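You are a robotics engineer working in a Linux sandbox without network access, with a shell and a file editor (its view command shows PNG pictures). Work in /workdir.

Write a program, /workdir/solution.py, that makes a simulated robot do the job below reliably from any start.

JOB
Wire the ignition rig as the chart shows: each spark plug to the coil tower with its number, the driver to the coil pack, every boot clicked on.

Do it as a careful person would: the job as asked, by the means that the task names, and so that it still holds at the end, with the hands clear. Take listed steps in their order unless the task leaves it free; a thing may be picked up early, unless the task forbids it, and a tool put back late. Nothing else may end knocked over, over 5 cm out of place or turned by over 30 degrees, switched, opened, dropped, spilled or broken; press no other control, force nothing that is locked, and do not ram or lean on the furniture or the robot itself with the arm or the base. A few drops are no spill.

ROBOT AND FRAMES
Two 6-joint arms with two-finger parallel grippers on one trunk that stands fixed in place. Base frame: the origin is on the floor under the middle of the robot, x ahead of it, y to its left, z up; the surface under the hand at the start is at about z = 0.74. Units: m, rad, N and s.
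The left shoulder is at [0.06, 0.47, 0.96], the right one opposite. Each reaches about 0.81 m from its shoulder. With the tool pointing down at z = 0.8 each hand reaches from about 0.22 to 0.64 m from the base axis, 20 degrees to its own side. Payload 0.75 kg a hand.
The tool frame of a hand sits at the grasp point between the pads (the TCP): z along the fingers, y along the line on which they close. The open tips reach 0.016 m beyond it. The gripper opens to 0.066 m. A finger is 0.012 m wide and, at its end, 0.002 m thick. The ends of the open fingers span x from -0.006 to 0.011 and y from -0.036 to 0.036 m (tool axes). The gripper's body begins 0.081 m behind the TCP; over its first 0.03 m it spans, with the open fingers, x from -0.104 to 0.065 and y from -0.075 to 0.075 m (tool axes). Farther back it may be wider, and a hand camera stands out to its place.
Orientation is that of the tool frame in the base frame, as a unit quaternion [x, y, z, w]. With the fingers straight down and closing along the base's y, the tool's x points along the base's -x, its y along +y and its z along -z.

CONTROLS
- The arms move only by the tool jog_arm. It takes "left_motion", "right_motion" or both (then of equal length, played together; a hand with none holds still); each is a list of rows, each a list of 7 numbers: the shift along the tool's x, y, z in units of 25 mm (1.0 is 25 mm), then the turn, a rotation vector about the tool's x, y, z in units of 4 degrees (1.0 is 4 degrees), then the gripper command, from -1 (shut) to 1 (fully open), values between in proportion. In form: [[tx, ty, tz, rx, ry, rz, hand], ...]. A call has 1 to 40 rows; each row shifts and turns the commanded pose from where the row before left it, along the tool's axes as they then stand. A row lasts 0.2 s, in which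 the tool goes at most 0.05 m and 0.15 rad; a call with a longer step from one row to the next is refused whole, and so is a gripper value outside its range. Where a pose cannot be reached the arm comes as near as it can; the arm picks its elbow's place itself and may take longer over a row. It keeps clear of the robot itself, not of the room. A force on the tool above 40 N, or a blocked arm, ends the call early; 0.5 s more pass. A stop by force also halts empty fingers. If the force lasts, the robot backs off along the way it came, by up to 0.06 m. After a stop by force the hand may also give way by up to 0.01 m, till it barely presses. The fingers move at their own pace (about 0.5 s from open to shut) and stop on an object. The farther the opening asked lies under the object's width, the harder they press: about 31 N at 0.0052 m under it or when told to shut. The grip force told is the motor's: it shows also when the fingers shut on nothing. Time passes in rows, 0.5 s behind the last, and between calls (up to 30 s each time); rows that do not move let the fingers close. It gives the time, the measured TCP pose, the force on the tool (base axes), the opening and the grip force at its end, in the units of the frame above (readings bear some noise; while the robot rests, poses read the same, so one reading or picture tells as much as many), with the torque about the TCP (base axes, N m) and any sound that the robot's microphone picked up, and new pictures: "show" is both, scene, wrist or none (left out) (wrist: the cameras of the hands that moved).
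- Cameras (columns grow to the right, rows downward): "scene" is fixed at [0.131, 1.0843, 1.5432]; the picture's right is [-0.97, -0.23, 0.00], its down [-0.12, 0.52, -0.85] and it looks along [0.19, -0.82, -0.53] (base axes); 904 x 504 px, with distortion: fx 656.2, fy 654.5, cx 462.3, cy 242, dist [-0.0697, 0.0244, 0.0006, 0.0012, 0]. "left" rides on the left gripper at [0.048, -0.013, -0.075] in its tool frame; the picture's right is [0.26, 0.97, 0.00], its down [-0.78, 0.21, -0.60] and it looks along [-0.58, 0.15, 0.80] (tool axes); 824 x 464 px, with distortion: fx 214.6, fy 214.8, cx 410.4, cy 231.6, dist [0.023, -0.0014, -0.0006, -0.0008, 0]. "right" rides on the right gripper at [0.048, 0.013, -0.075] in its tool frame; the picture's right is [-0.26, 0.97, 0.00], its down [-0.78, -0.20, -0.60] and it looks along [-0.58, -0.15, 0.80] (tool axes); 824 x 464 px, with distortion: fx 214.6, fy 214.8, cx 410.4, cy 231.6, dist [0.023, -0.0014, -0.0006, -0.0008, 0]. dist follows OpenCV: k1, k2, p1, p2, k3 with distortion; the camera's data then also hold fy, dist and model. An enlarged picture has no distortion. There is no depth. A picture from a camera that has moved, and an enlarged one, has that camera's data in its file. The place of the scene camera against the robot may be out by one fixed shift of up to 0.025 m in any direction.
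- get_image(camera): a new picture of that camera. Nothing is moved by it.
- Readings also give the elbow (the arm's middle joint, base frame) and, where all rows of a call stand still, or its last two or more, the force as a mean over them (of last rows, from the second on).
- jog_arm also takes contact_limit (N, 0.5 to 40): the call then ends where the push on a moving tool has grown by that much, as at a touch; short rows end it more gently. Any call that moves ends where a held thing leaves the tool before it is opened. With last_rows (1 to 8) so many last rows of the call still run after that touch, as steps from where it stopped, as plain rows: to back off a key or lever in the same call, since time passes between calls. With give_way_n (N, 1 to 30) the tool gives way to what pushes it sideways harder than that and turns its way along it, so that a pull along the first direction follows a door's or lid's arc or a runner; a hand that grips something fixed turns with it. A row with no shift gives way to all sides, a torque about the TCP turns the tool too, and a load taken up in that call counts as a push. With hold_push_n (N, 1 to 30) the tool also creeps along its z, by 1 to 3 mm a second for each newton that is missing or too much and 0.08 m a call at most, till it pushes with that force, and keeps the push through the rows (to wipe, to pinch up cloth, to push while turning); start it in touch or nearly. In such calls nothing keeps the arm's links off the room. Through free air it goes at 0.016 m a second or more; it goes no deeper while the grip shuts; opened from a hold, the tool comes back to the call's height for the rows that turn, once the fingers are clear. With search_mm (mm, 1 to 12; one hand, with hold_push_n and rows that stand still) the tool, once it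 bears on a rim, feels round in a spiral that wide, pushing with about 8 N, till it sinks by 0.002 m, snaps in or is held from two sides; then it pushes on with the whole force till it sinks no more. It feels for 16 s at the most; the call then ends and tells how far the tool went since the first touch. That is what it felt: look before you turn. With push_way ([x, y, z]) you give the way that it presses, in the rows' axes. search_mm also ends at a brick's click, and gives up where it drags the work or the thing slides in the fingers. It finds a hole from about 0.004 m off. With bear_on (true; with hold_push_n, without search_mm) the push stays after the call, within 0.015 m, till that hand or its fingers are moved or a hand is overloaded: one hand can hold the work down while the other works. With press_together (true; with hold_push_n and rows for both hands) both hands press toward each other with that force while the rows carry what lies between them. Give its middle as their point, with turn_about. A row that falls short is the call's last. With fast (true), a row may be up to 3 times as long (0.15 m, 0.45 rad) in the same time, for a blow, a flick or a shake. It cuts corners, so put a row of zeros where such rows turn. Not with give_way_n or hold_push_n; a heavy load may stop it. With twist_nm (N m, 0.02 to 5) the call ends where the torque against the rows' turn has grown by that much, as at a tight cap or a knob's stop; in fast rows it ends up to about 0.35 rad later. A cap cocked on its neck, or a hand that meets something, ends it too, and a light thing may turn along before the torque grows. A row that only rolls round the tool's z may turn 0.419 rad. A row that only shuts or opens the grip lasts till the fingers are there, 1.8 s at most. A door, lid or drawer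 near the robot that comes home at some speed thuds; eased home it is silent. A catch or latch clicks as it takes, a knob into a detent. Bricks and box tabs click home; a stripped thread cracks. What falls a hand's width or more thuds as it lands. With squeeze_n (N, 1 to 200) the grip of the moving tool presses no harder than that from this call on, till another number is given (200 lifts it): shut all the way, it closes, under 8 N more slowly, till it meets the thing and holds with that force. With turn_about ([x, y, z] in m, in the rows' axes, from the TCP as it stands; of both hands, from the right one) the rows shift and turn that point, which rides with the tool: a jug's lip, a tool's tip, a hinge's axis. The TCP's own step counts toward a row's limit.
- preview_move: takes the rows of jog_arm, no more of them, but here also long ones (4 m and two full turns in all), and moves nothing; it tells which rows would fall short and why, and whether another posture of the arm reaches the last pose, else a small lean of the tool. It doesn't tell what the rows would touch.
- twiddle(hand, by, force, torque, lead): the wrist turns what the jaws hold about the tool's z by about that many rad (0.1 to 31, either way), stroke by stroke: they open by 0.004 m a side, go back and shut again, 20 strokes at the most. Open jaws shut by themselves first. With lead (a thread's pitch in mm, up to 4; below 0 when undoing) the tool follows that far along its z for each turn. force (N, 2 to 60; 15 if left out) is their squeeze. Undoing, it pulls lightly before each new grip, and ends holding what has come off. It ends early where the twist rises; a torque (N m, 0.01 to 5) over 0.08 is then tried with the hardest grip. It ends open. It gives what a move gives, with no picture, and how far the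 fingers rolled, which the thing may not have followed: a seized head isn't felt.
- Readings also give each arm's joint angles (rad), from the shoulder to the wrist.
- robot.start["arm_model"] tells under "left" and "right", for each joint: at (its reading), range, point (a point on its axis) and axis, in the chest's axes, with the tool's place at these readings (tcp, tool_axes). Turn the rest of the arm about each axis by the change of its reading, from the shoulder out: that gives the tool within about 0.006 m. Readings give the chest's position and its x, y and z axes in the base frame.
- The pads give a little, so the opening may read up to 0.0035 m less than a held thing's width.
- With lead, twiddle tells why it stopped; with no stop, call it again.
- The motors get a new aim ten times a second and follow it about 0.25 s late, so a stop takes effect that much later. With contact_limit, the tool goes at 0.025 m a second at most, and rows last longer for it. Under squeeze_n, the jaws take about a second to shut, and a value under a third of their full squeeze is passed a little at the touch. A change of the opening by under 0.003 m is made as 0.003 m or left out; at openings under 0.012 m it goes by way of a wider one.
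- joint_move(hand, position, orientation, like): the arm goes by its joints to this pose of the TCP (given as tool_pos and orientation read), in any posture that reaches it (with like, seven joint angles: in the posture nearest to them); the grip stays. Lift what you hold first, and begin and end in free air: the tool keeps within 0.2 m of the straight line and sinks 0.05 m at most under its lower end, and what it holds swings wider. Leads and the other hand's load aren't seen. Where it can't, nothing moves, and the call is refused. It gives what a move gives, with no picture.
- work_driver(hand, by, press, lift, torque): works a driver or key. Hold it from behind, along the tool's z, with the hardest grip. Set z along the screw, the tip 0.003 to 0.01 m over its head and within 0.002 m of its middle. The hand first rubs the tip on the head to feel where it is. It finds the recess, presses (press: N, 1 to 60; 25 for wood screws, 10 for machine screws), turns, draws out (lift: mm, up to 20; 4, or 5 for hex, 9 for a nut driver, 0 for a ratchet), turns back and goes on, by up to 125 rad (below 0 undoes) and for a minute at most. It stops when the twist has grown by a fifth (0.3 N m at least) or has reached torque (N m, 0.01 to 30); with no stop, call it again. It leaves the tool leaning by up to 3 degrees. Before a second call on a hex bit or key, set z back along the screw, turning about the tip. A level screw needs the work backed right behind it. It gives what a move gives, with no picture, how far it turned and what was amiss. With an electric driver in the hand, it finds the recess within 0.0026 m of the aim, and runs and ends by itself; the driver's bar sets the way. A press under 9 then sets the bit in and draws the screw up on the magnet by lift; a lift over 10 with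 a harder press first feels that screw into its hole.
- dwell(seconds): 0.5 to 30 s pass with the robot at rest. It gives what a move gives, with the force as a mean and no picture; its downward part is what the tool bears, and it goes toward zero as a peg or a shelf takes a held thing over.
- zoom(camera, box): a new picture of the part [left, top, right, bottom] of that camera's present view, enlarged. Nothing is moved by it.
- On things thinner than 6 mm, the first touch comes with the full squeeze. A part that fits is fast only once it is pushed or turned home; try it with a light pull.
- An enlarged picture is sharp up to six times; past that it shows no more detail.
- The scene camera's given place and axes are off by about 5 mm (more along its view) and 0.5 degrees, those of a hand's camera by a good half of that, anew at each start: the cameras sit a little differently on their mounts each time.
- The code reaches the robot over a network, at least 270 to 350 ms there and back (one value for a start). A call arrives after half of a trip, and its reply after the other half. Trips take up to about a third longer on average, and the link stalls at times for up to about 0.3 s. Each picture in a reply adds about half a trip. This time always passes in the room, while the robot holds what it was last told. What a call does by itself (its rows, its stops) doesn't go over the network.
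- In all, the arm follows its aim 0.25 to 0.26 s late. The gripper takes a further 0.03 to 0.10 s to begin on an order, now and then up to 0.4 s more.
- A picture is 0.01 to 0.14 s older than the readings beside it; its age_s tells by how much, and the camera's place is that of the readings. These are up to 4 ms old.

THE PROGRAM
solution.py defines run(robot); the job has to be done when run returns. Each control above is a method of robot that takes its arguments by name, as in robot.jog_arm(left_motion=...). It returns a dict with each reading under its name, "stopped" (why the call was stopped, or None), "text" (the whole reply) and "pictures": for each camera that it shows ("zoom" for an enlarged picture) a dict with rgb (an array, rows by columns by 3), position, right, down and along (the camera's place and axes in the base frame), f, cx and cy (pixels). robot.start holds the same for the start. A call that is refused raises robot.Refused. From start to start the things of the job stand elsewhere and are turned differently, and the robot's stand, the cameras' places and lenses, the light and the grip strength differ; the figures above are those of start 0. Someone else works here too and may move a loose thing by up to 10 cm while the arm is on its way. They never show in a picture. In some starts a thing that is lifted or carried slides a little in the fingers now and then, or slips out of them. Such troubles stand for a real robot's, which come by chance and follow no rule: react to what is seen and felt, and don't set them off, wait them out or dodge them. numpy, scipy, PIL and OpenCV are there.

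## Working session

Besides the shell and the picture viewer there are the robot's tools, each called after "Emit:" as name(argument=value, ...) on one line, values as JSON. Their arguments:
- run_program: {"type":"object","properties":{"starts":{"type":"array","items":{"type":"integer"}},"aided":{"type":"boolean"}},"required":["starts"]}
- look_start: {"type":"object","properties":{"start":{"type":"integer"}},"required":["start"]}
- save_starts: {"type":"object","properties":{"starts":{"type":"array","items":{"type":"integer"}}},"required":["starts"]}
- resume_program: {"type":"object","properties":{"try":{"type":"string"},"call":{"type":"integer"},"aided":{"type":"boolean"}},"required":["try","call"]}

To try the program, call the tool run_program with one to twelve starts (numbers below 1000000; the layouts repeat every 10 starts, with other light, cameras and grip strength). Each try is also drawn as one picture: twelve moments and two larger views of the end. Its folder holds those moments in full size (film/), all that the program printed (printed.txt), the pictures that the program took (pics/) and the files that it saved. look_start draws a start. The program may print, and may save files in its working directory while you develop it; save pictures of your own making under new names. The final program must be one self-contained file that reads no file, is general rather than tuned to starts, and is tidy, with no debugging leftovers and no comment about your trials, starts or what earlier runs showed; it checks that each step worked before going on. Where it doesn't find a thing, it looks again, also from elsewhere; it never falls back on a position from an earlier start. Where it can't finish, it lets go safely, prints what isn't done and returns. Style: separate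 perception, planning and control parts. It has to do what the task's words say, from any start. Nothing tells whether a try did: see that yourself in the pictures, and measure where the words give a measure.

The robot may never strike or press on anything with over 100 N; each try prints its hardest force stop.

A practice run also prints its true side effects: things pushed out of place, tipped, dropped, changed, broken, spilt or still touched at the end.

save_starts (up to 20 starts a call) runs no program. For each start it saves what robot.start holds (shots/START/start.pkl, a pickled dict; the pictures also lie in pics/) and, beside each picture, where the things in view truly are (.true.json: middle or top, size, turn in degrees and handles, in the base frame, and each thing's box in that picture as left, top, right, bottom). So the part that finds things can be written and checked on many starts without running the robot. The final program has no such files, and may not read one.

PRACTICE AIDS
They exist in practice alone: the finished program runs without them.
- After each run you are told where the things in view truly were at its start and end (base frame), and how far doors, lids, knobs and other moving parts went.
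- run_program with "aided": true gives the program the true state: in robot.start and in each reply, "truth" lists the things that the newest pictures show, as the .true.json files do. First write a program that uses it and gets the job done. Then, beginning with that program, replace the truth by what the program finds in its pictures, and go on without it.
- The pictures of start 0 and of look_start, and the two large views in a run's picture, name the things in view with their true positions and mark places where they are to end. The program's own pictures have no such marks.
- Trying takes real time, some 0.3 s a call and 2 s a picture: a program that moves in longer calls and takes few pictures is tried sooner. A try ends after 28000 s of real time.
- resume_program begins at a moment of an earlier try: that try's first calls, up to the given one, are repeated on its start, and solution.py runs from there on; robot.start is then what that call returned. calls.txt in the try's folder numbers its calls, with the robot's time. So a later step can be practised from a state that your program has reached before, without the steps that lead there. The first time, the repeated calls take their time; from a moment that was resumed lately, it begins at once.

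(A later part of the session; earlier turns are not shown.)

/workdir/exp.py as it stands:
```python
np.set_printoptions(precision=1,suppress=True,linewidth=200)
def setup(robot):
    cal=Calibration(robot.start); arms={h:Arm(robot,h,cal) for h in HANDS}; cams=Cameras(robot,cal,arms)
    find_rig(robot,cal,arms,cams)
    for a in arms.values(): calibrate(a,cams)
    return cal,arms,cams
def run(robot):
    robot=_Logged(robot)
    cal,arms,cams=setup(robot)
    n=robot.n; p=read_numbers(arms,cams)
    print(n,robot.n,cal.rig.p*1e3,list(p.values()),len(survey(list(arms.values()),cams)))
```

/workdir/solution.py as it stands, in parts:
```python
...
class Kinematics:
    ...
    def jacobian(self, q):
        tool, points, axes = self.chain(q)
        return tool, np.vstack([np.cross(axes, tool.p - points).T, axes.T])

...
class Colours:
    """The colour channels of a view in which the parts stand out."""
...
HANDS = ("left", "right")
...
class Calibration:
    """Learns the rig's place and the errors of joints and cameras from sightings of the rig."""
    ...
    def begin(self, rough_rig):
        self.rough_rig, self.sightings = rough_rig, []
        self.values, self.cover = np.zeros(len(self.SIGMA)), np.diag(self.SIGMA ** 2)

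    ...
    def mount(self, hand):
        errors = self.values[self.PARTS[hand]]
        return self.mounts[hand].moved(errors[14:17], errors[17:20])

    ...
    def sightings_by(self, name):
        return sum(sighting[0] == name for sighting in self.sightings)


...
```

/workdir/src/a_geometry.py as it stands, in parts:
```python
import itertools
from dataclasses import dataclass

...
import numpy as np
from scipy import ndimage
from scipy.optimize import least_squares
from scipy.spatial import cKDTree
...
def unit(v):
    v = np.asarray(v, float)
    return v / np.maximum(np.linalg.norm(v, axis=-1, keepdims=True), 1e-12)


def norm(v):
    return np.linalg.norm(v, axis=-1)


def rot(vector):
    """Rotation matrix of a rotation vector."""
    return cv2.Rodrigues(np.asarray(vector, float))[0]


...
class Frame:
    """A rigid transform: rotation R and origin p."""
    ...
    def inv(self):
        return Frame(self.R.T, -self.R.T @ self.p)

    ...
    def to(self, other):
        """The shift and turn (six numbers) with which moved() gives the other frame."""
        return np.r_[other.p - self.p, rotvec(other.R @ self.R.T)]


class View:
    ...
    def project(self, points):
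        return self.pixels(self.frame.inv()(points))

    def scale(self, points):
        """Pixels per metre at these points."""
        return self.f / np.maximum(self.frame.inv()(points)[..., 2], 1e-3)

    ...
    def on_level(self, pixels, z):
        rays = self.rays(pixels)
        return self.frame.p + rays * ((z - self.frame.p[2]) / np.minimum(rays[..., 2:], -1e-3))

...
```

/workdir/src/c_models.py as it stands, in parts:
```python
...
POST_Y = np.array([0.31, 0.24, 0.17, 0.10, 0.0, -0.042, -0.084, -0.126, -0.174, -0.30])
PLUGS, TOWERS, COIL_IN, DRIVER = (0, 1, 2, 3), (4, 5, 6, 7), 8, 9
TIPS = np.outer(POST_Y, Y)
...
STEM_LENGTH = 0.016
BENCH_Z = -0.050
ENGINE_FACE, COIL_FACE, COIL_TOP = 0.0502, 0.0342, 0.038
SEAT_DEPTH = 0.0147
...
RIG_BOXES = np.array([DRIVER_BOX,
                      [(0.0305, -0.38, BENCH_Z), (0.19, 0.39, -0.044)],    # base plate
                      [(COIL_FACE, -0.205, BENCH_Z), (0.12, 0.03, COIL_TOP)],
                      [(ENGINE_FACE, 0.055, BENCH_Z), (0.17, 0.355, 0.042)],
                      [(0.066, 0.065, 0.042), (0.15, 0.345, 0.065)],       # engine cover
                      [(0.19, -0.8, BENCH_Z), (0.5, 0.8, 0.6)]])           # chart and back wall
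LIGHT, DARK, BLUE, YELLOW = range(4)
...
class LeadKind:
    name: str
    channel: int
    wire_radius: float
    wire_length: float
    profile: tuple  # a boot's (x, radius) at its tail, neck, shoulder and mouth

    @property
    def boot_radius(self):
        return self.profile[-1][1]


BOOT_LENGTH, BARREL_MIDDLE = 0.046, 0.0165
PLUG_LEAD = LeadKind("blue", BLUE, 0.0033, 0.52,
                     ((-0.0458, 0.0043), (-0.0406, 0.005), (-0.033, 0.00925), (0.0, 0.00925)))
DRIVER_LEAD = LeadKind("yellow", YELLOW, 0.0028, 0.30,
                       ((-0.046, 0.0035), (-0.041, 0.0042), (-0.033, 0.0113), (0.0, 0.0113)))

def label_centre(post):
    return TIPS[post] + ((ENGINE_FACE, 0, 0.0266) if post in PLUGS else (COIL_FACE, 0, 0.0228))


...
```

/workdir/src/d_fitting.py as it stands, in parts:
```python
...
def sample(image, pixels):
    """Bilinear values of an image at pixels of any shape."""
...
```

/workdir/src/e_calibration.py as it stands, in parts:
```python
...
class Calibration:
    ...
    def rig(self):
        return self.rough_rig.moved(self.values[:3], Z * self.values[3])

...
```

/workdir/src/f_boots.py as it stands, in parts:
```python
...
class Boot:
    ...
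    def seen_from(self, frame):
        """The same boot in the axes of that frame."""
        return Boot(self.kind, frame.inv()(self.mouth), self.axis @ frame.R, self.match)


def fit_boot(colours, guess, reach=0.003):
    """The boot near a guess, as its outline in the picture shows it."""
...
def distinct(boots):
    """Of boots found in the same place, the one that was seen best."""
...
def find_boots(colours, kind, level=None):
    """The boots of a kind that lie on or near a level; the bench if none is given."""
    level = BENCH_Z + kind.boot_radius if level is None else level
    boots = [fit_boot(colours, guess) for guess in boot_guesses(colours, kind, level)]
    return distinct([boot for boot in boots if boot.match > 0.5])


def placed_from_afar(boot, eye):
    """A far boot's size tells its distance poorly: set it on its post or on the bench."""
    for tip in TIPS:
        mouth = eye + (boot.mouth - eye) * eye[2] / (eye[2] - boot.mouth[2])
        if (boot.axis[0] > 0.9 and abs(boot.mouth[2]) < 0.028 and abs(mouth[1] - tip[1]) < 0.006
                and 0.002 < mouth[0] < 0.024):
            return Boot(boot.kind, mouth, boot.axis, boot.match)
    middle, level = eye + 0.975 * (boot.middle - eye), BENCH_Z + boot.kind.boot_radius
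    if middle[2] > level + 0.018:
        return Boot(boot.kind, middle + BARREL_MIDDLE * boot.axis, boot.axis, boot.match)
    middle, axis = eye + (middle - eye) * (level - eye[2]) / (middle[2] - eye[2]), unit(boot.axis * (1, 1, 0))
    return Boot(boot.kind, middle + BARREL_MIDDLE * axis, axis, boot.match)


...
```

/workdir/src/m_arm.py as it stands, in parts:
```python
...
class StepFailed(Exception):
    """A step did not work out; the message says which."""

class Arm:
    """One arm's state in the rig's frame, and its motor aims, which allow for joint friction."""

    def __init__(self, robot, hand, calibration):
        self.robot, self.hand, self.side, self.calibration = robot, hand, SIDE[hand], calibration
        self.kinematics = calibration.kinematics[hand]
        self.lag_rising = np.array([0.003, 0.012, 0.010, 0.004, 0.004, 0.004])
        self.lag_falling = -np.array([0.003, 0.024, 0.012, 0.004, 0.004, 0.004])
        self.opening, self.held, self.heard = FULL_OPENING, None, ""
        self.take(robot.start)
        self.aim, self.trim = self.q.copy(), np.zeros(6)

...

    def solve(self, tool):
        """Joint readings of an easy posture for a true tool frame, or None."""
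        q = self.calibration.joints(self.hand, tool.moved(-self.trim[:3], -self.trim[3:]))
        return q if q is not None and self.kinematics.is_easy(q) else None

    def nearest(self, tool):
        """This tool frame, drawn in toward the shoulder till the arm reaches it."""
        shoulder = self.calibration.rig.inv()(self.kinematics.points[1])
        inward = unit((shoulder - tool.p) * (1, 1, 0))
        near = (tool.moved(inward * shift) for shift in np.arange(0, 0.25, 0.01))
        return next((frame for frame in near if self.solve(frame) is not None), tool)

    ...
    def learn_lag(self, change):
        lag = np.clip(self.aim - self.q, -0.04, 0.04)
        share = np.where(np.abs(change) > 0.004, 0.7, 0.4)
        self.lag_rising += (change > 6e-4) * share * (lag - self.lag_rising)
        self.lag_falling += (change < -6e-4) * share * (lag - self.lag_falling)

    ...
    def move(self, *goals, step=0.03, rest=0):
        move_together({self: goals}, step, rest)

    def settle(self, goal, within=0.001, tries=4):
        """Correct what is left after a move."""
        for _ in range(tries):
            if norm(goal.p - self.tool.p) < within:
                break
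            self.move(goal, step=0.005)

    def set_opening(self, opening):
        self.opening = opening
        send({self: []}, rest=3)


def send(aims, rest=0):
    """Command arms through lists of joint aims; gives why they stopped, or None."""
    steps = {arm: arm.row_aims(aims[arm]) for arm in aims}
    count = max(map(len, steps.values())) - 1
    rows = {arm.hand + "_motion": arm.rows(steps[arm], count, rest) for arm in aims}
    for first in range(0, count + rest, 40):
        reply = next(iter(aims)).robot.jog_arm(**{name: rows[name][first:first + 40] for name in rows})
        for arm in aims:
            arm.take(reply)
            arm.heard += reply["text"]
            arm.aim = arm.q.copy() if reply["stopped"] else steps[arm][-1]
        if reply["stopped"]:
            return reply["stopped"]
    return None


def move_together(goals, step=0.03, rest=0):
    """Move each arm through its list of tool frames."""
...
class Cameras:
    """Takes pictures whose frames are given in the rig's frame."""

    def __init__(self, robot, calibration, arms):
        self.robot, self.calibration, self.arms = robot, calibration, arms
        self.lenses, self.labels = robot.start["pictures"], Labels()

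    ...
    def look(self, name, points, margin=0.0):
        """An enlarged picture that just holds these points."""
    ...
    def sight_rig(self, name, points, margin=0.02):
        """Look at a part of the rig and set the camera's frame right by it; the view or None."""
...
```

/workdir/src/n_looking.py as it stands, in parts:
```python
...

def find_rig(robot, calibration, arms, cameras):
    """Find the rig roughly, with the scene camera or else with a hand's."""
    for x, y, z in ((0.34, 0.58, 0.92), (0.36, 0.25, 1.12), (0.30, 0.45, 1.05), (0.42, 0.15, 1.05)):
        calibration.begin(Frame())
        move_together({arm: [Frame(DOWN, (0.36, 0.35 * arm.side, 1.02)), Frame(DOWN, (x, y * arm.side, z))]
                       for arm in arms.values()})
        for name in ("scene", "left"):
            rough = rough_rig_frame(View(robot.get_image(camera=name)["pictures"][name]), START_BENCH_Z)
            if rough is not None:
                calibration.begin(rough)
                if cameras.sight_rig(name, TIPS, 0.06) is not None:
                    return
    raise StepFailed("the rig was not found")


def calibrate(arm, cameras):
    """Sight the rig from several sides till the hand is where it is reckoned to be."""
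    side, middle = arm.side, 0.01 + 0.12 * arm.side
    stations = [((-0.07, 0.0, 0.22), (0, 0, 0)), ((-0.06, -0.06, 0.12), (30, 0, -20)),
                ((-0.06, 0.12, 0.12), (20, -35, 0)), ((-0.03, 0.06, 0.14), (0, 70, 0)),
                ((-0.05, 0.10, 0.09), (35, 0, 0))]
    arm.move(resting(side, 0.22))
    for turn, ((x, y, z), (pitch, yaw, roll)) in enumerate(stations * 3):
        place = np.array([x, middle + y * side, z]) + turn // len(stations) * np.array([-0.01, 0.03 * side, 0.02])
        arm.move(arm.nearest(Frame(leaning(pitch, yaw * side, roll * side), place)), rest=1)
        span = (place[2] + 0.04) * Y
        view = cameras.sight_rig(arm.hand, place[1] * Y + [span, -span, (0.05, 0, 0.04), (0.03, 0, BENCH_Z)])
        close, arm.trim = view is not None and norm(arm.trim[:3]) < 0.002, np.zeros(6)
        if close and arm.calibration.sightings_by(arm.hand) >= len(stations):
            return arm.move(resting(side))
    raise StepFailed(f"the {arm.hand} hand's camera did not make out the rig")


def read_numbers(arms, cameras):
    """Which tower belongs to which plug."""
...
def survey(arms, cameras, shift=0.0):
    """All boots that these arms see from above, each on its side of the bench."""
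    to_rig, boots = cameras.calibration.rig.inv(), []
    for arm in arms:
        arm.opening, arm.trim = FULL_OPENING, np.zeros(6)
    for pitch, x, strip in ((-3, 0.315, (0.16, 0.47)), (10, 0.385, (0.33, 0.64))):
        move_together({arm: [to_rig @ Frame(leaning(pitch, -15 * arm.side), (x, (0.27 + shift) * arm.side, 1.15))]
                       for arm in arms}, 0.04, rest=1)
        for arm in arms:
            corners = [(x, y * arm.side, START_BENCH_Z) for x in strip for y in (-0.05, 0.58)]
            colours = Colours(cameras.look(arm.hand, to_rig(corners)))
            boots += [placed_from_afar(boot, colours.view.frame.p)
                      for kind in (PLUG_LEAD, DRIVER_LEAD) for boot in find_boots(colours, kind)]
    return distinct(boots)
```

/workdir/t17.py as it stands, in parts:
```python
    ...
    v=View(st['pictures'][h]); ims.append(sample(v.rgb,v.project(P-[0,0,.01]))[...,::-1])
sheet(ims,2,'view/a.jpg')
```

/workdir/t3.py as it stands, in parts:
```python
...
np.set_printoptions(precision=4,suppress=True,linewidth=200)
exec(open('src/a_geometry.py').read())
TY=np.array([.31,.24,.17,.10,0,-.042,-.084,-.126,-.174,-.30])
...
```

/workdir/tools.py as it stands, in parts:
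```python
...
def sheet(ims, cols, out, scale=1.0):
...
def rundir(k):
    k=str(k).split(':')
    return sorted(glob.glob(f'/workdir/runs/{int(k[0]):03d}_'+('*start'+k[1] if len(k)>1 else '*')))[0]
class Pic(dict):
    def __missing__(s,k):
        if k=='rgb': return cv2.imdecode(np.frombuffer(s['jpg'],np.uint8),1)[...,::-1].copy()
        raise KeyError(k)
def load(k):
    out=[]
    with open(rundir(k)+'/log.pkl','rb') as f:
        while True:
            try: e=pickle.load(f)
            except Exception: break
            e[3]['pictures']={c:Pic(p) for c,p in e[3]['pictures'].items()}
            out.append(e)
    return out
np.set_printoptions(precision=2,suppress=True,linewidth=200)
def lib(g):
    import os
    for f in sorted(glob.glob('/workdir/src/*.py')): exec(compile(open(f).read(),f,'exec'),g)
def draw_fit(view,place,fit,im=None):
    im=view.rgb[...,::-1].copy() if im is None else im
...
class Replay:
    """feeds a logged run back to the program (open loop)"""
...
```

```bash
cd /workdir && mkdir -p old8 && cp src/*.py old8/ && cat > t18.py <<'E'
from tools import *
lib(globals()); exec(open('exp.py').read())
ims=[]; out={}
for s in(0,1,3,4,5,6,7,8,9):
    R=Replay(f'8:{s}'); cal,arms,cams=setup(R); read_numbers(arms,cams)
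    d=cams.labels.digits; A=np.sort([[d[p][1]@d[t][1] for t in TOWERS] for p in PLUGS],1); print(s,(A[:,-1]*100).round(),(A[:,-2]*100).round(),[int(d[p][0]) for p in sorted(d)])
    views=[]; look=cams.look; cams.look=lambda *a,**k:(views.append(look(*a,**k)),views[-1])[1]
    boots=survey(list(arms.values()),cams); out[s]=(cal.rough_rig.R,cal.rough_rig.p,cal.values,[(b.kind.name,b.mouth,b.axis,b.match) for b in boots])
    print('   ',[round(b.match,2).item() for b in boots])
    xs,ys=np.meshgrid(np.arange(.06,-.32,-.00115),np.arange(.5,-.5,-.00115),indexing='ij'); P=np.dstack([xs,ys,xs*0-.042]); im=np.zeros((*xs.shape,3),np.uint8)
    B=cal.rig(P)
    for k,v in enumerate(views):
        m=((B[...,0]>.41)==(k>1))&((B[...,1]<0)==(k%2==1)); im[m]=sample(v.rgb,v.project(P))[...,::-1][m]
    px=lambda p:(int((.5-p[1])/.00115),int((.06-p[0])/.00115))
    for b in boots: cv2.arrowedLine(im,px(b.mouth-.04*b.axis),px(b.mouth),(0,0,255),1,tipLength=.2)
    cv2.putText(im,str(s),(5,25),0,1,(0,0,255),2); ims.append(im)
pickle.dump(out,open('layouts.pkl','wb'))
sheet(ims[:8],2,'view/a.jpg')
E
python t18.py
```

```text
0 [ 99. 100.  99. 100.] [46. 61. 57. 26.] [27, 33, 20, 36, 24, 24, 33, 42]
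    [0.99, 0.98, 0.98, 0.98, 0.97, 0.97, 0.96, 0.92, 0.89, 0.82]
1 [ 99. 100.  99.  99.] [47. 60. 58. 29.] [27, 34, 20, 37, 24, 24, 33, 43]
    [0.99, 0.98, 0.98, 0.98, 0.97, 0.96, 0.95, 0.94, 0.89, 0.87]
3 [97. 98. 96. 96.] [42. 55. 51. 25.] [27, 33, 20, 37, 24, 24, 33, 42]
    [0.98, 0.98, 0.98, 0.97, 0.95, 0.93, 0.93, 0.9, 0.88, 0.82, 0.51]
4 [99. 99. 99. 99.] [45. 59. 59. 28.] [27, 34, 20, 37, 24, 25, 33, 42]
    [0.98, 0.98, 0.98, 0.96, 0.96, 0.93, 0.92, 0.83, 0.82]
5 [100.  99.  96.  99.] [44. 59. 54. 30.] [27, 33, 20, 27, 23, 24, 33, 42]
    [0.98, 0.96, 0.95, 0.95, 0.94, 0.91, 0.89, 0.87, 0.85, 0.82]
6 [ 99. 100.  96.  99.] [47. 62. 56. 24.] [27, 34, 20, 37, 24, 25, 33, 41]
    [0.99, 0.98, 0.96, 0.96, 0.96, 0.94, 0.94, 0.87, 0.83, 0.81]Traceback (most recent call last):
  File "/workdir/t18.py", line 5, in <module>
    R=Replay(f'8:{s}'); cal,arms,cams=setup(R); read_numbers(arms,cams)
                                      ~~~~~^^^
  File "<string>", line 5, in setup
  File "/workdir/src/n_looking.py", line 36, in calibrate
    view = cameras.sight_rig(arm.hand, place[1] * Y + [span, -span, (0.05, 0, 0.04), (0.03, 0, BENCH_Z)])
  File "/workdir/src/m_arm.py", line 178, in sight_rig
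    view, arm = self.look(name, points, margin), self.arms.get(name)
                ~~~~~~~~~^^^^^^^^^^^^^^^^^^^^^^
  File "/workdir/src/m_arm.py", line 168, in look
    view = View(self.robot.zoom(camera=name, box=box)["pictures"]["zoom"])
                ~~~~~~~~~~~~~~~^^^^^^^^^^^^^^^^^^^^^^
  File "/workdir/tools.py", line 51, in call
    s.n+=1; e=s.L[s.n]; assert e[1]==name,(s.n,e[1],name); return e[3]
                               ^^^^^^^^^^
AssertionError: (16, 'jog_arm', 'zoom')
```

View /workdir/view/a.jpg

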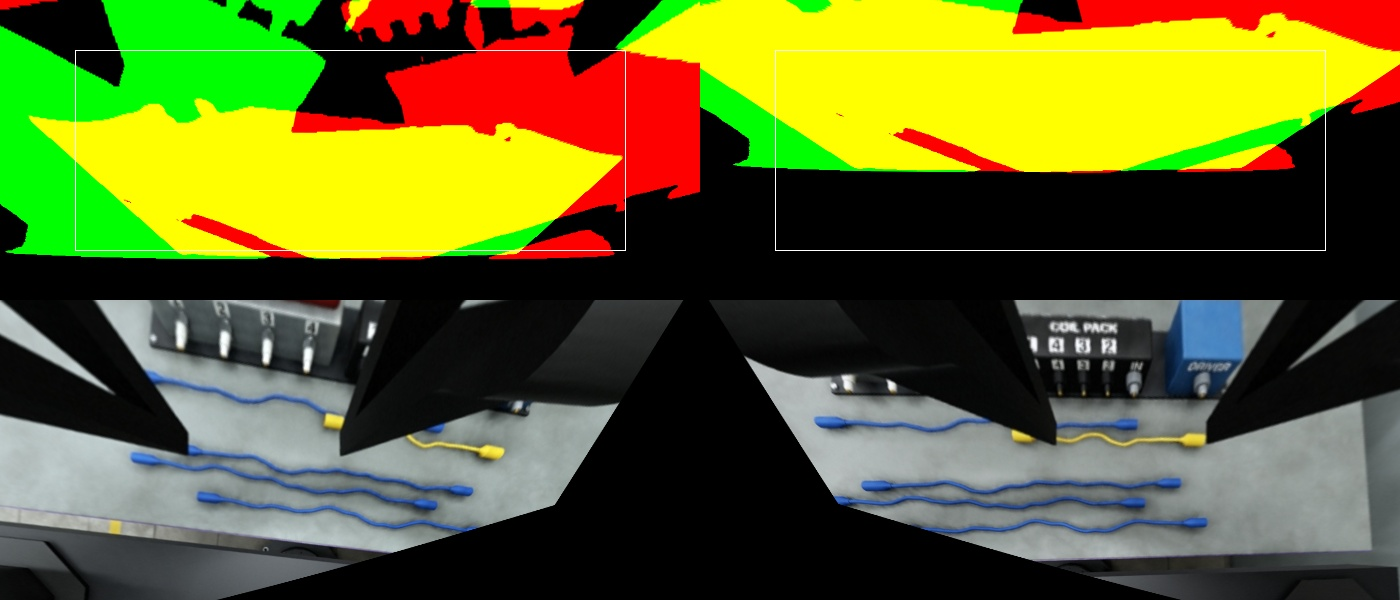

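```bash
cd /workdir && ls runs/008_start7/pics | head -20; ls runs/007_start12/pics | wc -l; du -sh runs; df -h /workdir | tail -1; head -20 runs/008_start7/calls.txt | tr '\n' ';'
```

```text
000_left.json
000_left.png
000_right.json
000_right.png
000_scene.json
000_scene.png
002_scene.json
002_scene.png
003_zoom.json
003_zoom.png
007_zoom.json
007_zoom.png
009_zoom.json
009_zoom.png
012_zoom.json
012_zoom.png
014_zoom.json
014_zoom.png
017_zoom.json
017_zoom.png
110
417M	runs
/dev/vda        252G  1.9G   80G   3% /
1 4.2 s jog_arm;2 4.6 s get_image;3 5.2 s zoom;4 8.7 s jog_arm;5 11.6 s jog_arm;6 12.0 s zoom;7 15.2 s jog_arm;8 15.5 s zoom;9 18.9 s jog_arm;10 19.3 s zoom;11 23.9 s jog_arm;12 24.2 s zoom;13 29.0 s jog_arm;14 29.4 s zoom;15 31.9 s jog_arm;16 34.3 s jog_arm;17 37.4 s jog_arm;18 37.8 s zoom;19 41.4 s jog_arm;20 41.8 s zoom;
```

```bash
cd /workdir && python - <<'E'
s=open('tools.py').read()
s=s.replace("        if k=='rgb': return","        if k=='rgb' and 'png' in s: return cv2.imread(s['png'])[...,::-1].copy()\n        if k=='rgb': return")
s=s.replace("""            out.append(e)
    return out
""","""            out.append(e)
    for c in('zoom','scene','left','right'):
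        fs=sorted(glob.glob(rundir(k)+f'/pics/*_{c}.png'),key=lambda f:int(f.split('/')[-1].split('_')[0])); ps=[e[3]['pictures'][c] for e in out if c in e[3]['pictures']]
        if len(fs)==len(ps):
            for f,p in zip(fs,ps): p['png']=f
    return out
""",1)
open('tools.py','w').write(s)
E
python t18.py
```

```text
0 [ 99. 100.  99. 100.] [46. 61. 57. 26.] [27, 33, 20, 36, 24, 24, 33, 42]
    [0.99, 0.98, 0.98, 0.98, 0.97, 0.97, 0.96, 0.9, 0.88, 0.81]
1 [100. 100.  99.  99.] [47. 60. 58. 29.] [27, 34, 20, 37, 24, 24, 33, 43]
    [0.99, 0.98, 0.98, 0.98, 0.97, 0.96, 0.95, 0.94, 0.9, 0.89]
3 [97. 95. 96. 96.] [41. 52. 51. 25.] [27, 33, 20, 37, 24, 24, 33, 42]
    [0.98, 0.98, 0.98, 0.96, 0.95, 0.94, 0.91, 0.9, 0.88, 0.83]
4 [ 99.  99.  99. 100.] [45. 59. 60. 26.] [27, 34, 20, 37, 24, 25, 33, 42]
    [0.98, 0.98, 0.98, 0.96, 0.96, 0.94, 0.93, 0.83, 0.83]
5 [100.  99.  96.  99.] [44. 58. 55. 30.] [27, 33, 20, 27, 23, 24, 33, 42]
    [0.98, 0.95, 0.95, 0.95, 0.94, 0.92, 0.91, 0.91, 0.85, 0.8]
6 [ 98. 100.  96.  99.] [47. 62. 56. 24.] [27, 34, 20, 37, 24, 25, 33, 41]
    [0.99, 0.98, 0.98, 0.96, 0.96, 0.95, 0.93, 0.87, 0.83, 0.81]
7 [100. 100.  99. 100.] [47. 62. 59. 24.] [45, 33, 20, 36, 24, 24, 33, 41]
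    [0.99, 0.98, 0.98, 0.96, 0.96, 0.94, 0.94, 0.92, 0.87, 0.86]
8 [99. 99. 98. 99.] [39. 53. 53. 25.] [27, 33, 20, 36, 24, 24, 33, 41]
    [0.97, 0.96, 0.96, 0.95, 0.94, 0.91, 0.89, 0.87, 0.87, 0.83]
9 [ 98. 100.  99.  99.] [47. 61. 61. 24.] [27, 33, 20, 36, 24, 24, 33, 42]
    [0.99, 0.98, 0.97, 0.97, 0.97, 0.94, 0.9, 0.89, 0.87, 0.87]
```

View /workdir/view/a.jpg

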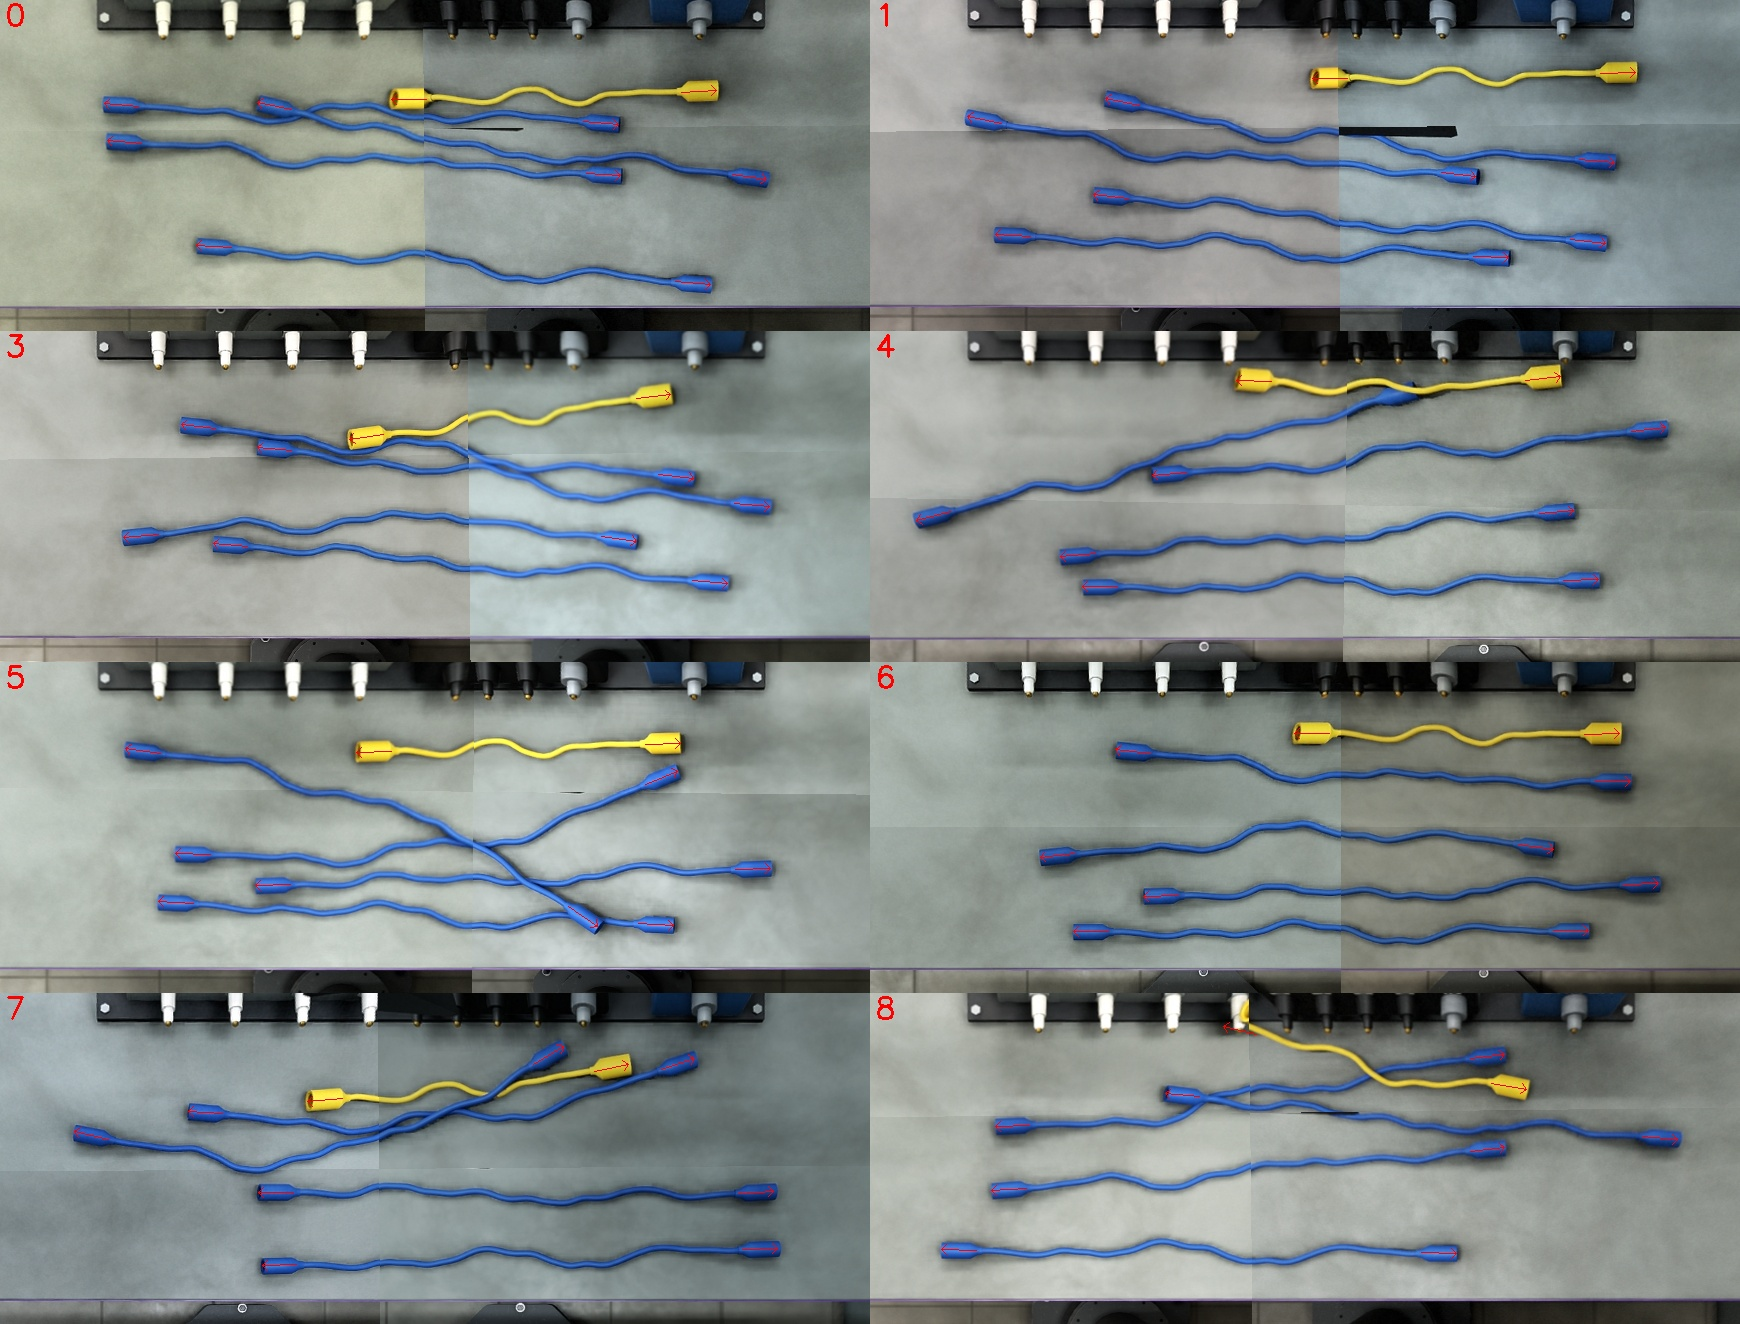

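```bash
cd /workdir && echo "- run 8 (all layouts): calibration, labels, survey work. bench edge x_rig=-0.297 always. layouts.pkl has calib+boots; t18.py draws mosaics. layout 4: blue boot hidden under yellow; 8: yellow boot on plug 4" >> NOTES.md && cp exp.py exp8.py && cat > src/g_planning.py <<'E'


# ======================================================================================
# Planning
# ======================================================================================
# reach is a function that gives an arm's joint angles for a tool frame, or None.

FULL_OPENING, FINGER_TIP = 0.066, 0.0153
DOWN = np.diag([-1.0, 1.0, -1.0])
FINGER = np.array([(-0.073, -0.022, 0.022, 0.028),  # tool z, least x, most x, thickness
                   (-0.045, -0.028, 0.029, 0.027),
                   (0.0, -0.010, 0.014, 0.010),
                   (FINGER_TIP, -0.0035, 0.007, 0.002)])
HAND_BOXES = [((-0.02, -0.075, -0.097), (0.02, 0.075, -0.073)),    # rail
              ((0.02, -0.026, -0.092), (0.066, 0.026, -0.068)),    # camera
              ((-0.118, -0.026, -0.14), (-0.03, 0.026, -0.095))]   # bracket


def leaning(pitch, yaw=0.0, roll=0.0):
    """The tool's axes when it points ahead by pitch and to the left by roll (degrees)."""
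    return Rotation.from_euler("ZXY", [yaw, roll, -pitch], degrees=True).as_matrix() @ DOWN


def resting(side, height=0.15):
    return Frame(DOWN, (-0.16, 0.36 * side, height))


def around_post(post):
    """Points of the rig that a picture must hold to show where a post is."""
    return TIPS[post] + [(0, -0.07, 0), (0, 0.07, 0), (0.05, 0, 0.04), (0.03, 0, BENCH_Z)]


def finger_section(z):
    return [np.interp(z, FINGER[:, 0], column) for column in FINGER[:, 1:].T]


@functools.cache
def hand_points(opening):
    """Points all over the hand, in the tool's frame."""
    points = []
    for z in np.linspace(FINGER[0, 0], FINGER_TIP, 16):
        low, high, thick = finger_section(z)
        points += [(x, side * (opening / 2 + out), z)
                   for x in np.linspace(low, high, 6) for out in (0, thick / 2, thick) for side in (1, -1)]
    for low, high in HAND_BOXES:
        points += itertools.product(*[np.linspace(a, b, int((b - a) / 0.014) + 2) for a, b in zip(low, high)])
    return np.array(points)


def rig_clearance(points, filled):
    """The least distance of any point from the rig and the boots on the filled posts."""
    boxes = norm(np.maximum(RIG_BOXES[:, 0] - points[:, None], points[:, None] - RIG_BOXES[:, 1]).clip(0))
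    x, off_axis = points[:, :1], norm(points[:, None, 1:] - TIPS[:, 1:])
    fat, full = 0.003 * (np.arange(len(TIPS)) >= COIL_IN), np.isin(np.arange(len(TIPS)), list(filled))
    rods = [(np.where(full, -0.05, 0.0), np.where(full, 0.009, 0.005) + fat), (STEM_LENGTH, 0.010 + fat)]
    return min(boxes.min(), *(np.hypot((start - x).clip(0), (off_axis - radius).clip(0)).min()
                              for start, radius in rods))


def strain(q):
    """How poorly a posture lends itself to fine work."""
    if q is None:
        return np.inf
    return 3 * max(1.5 - q[2], 0) ** 2 + 10 * max(0.7 - q[4], 0) ** 2 + 20 * max(abs(q[5]) - 2.7, 0) ** 2


@dataclass(frozen=True)
class Grip:
    """A way of taking a boot; angles in degrees."""
    pitch: float
    roll: float
    turn: float = 0.0
    behind_mouth: float = BARREL_MIDDLE
    aside: float = 0.0

    def opening(self, kind):
        slant = np.radians(self.turn)
        across = kind.boot_radius if self.behind_mouth < BOOT_LENGTH else kind.wire_radius + 0.002
        return round(2 * across / abs(np.cos(slant)) + 0.012 * abs(np.tan(slant)) + 0.007, 4)

    def bite(self, kind):
        """How far the fingers get past the boot's axis without going below its underside."""
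        roll = np.radians(self.roll)
        room = kind.boot_radius - 0.0005 - (self.opening(kind) / 2 + 0.001) * abs(np.sin(roll))
        return min(room / np.cos(roll), 0.008)

    def frame(self, boot, back=0.0):
        """The tool's frame in this grip, or drawn back from it on the way in."""
        axes, bite = leaning(self.pitch), self.bite(boot.kind) if boot.post is None else 0.008
        lowest = min((axes @ (x, 0, FINGER_TIP))[2] for x in FINGER[-1, 1:3])
        depth = (lowest + bite) / axes[2, 2]
        slant = Rotation.from_euler("ZX", [self.turn, self.roll], degrees=True).as_matrix()
        return (boot.frame() @ Frame(slant, -self.behind_mouth * X) @ Frame(axes, (0, self.aside, back))
                @ Frame(p=-depth * Z))

    def pinch(self, boot, wires):
        """From 0 to 1: how far another wire would get under or between the fingers."""
        x, y, z = self.frame(boot).inv()(wires).T
        low, high, _ = finger_section(z)
        inside = np.min([x - low + 0.002, high + 0.002 - x, FINGER_TIP + 0.0035 - z,
                         self.opening(boot.kind) / 2 + 0.002 - np.abs(y)], axis=0)
        return float(np.clip(inside.max(initial=0) / 0.003, 0, 1))


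SEATING_GRIPS = [Grip(pitch, roll) for pitch in (30, 24, 35) for roll in (0, 8, -8, 15, -15, 22, -22, 32, -32)]
SHIFTING_GRIPS = [Grip(pitch, roll, way + slant, behind)
                  for pitch in (0, 18, -18, 35, -35) for roll in (0, 12, -12, 24, -24) for way in (0, 180)
                  for slant, behind in ((0, BARREL_MIDDLE), (25, 0.022), (-25, 0.022), (0, 0.028),
                                        (0, 0.056), (45, 0.062), (-45, 0.062))]


def choose_grip(reach, boot, grips, filled, wires=np.zeros((0, 3)), failed=()):
    """The best of these grips with its cost; the grip is None if none will do."""
    best, least = None, np.inf
    for grip in grips:
        bite = grip.bite(boot.kind) if boot.post is None else 0.008
        cost = ((0.008 - bite) / 0.005) ** 2 + abs(grip.pitch - grips[0].pitch) / 40 + abs(grip.roll) / 100
        cost += abs(np.sin(np.radians(grip.turn))) + 30 * abs(grip.behind_mouth - BARREL_MIDDLE)
        cost += 0.8 * sum((grip.roll, grip.turn) == (other.roll, other.turn) for other in failed)
        if bite < 0.003 or cost >= least:
            continue
        frames = [grip.frame(boot, back) for back in (0.0, 0.03)]
        cost += 0.6 * max(strain(reach(frame)) for frame in frames)
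        if cost >= least:
            continue
        hand = hand_points(grip.opening(boot.kind))
        for along, aside in itertools.product((0, -0.004, 0.006), (0, 0.002, -0.002)) if len(wires) else [(0, 0)]:
            fine = replace(grip, behind_mouth=grip.behind_mouth + along, aside=aside)
            total = cost + 40 * abs(along) + 100 * abs(aside) + 3 * fine.pinch(boot, wires)
            if total < least:
                room = min(rig_clearance(fine.frame(boot, back)(hand), filled) for back in (0.0, 0.015, 0.03))
                total += 2 * max(1 - room / 0.010, 0) ** 2
                if room > 0.002 and total < least:
                    best, least = fine, total
    return best, least


def fit_to_seat(held):
    """Whether a boot (in the tool's axes) lies so in the fingers that it can be pushed on."""
    behind_mouth = held.mouth[0] / min(held.axis[0], -1e-3)
    depth = held.mouth[2] - behind_mouth * held.axis[2]
    return (15 < np.degrees(np.arcsin(held.axis[2])) < 43 and abs(held.axis[1]) < 0.25
            and 0.0075 < behind_mouth < 0.031 and depth < 0.0175)


def holding_frame(held, mouth, yaw=0.0, roll=0.0, dip=0.0):
    """The tool frame that holds a boot's mouth at this place, level unless it dips."""
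    turn = Rotation.from_euler("ZXY", [yaw, roll, dip], degrees=True).as_matrix()
    return Frame(turn, mouth) @ held.frame(-Z).inv()


def carrying_frame(reach, held, mouth, yaw):
    """The easiest tool frame that holds a boot's mouth at this place, about level."""
    ways = [(holding_frame(held, mouth, yaw, roll, dip), (roll / 40) ** 2 + (dip / 30) ** 2)
            for roll in range(-40, 41, 10) for dip in (0, 10, 20)]
    return min(ways, key=lambda way: strain(reach(way[0])) + way[1])[0]


def seating_roll(reach, held, post, filled):
    """The roll about a post at which the arm pushes a boot on best."""
    def cost(roll):
        frames = [holding_frame(held, TIPS[post] + x * X, 0, roll) for x in (-0.03, SEAT_DEPTH + 0.005)]
        room = rig_clearance(frames[1](hand_points(0.034)), set(filled) - {post})
        return max(strain(reach(frame)) for frame in frames) + (roll / 60) ** 2 + 5 * max(1 - room / 0.005, 0)
    return min(range(-40, 41, 5), key=cost)


def distance_to_segment(points, start, end):
    share = np.clip((points - start) @ (end - start) / max(norm(end - start) ** 2, 1e-9), 0, 1)
    return norm(points - start - np.multiply.outer(share, end - start))


def places_to_lay(boot, wish, bench, anchor=None):
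    """Places on the bench for a boot, the clearest near the wish first, within its wire's length."""
    level, places = BENCH_Z + boot.kind.boot_radius, []
    pivot = boot.middle - 0.25 * boot.axis if anchor is None else anchor - 0.12 * X
    others = np.array([b.middle for b in bench.free() if norm(b.middle - boot.middle) > 0.02]).reshape(-1, 3)
    for shift in itertools.product(np.arange(-0.12, 0.121, 0.015), repeat=2):
        middle = np.r_[wish[:2] + shift, level]
        if not (BENCH_FRONT + 0.04 < middle[0] < -0.045 and abs(middle[1]) < 0.54):
            continue
        if anchor is not None and norm(middle - anchor) > boot.kind.wire_length - 0.03:
            continue
        axis = unit((middle - pivot) * (1, 1, 0))
        room = bench.clutter.query(middle + np.outer((-0.015, 0, 0.015), axis))[0].min()
        swept = distance_to_segment(others, middle - 0.25 * axis, middle).min(initial=1.0)
        cost = norm(shift) / 0.06 + 4 * max(1 - room / 0.035, 0) + 2 * max(1 - swept / 0.04, 0)
        places.append((cost, Boot(boot.kind, middle + BARREL_MIDDLE * axis, axis)))
    return [place for _, place in sorted(places, key=lambda pair: pair[0])]


def side_of(boot):
    """1 for a boot that is the left hand's to take, -1 for the right hand's."""
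    return 1 if boot.middle[1] + 0.15 * boot.axis[1] > 0.03 else -1


def room_beside_loop(boot, pair):
    """How far the hand that takes a boot stays outside the loop of a lead on these posts."""
    side = side_of(boot)
    needed = np.interp(boot.middle[0], (-0.17, -0.10, -0.03), (0.05, 0.11, 0.13))
    return side * boot.middle[1] - max(side * POST_Y[list(pair)]) - needed


def next_boots(boots):
    """The boots to begin a lead with, those first that later loops would be in the way of."""
    surplus = sum(map(side_of, boots))
    order = sorted(boots, key=lambda boot: room_beside_loop(boot, (PLUGS[2], TOWERS[2])))
    if surplus:  # an end is hidden: the outermost boot opposite draws it out
        outermost = max(boots, key=lambda boot: np.sign(surplus) * boot.middle[1])
        order.sort(key=lambda boot: boot is not outermost)
    return order


def next_pair(pairs, boots):
    """The pair of posts whose loop hinders the boots that are left the least."""
    def hindrance(pair):
        covered = sum(min(max(0.02 - room_beside_loop(boot, pair), 0), 0.12) for boot in boots)
        return covered + 0.02 * np.ptp(POST_Y[list(pair)]) + 0.05 * POST_Y[pair[0]]
    return min(pairs, key=hindrance)


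def displacements(before, after):
    """Pairwise distances between two lists of boots, a turn counting as some way too."""
    return np.array([[np.hypot(norm(a.middle - b.middle), 0.03 * norm(a.axis - b.axis)) for a in after]
                     for b in before]).reshape(len(before), len(after))


def follower(before, after, pulled, pull, stretched):
    """The boot that followed when its lead's other end was pulled; None if that is unclear."""
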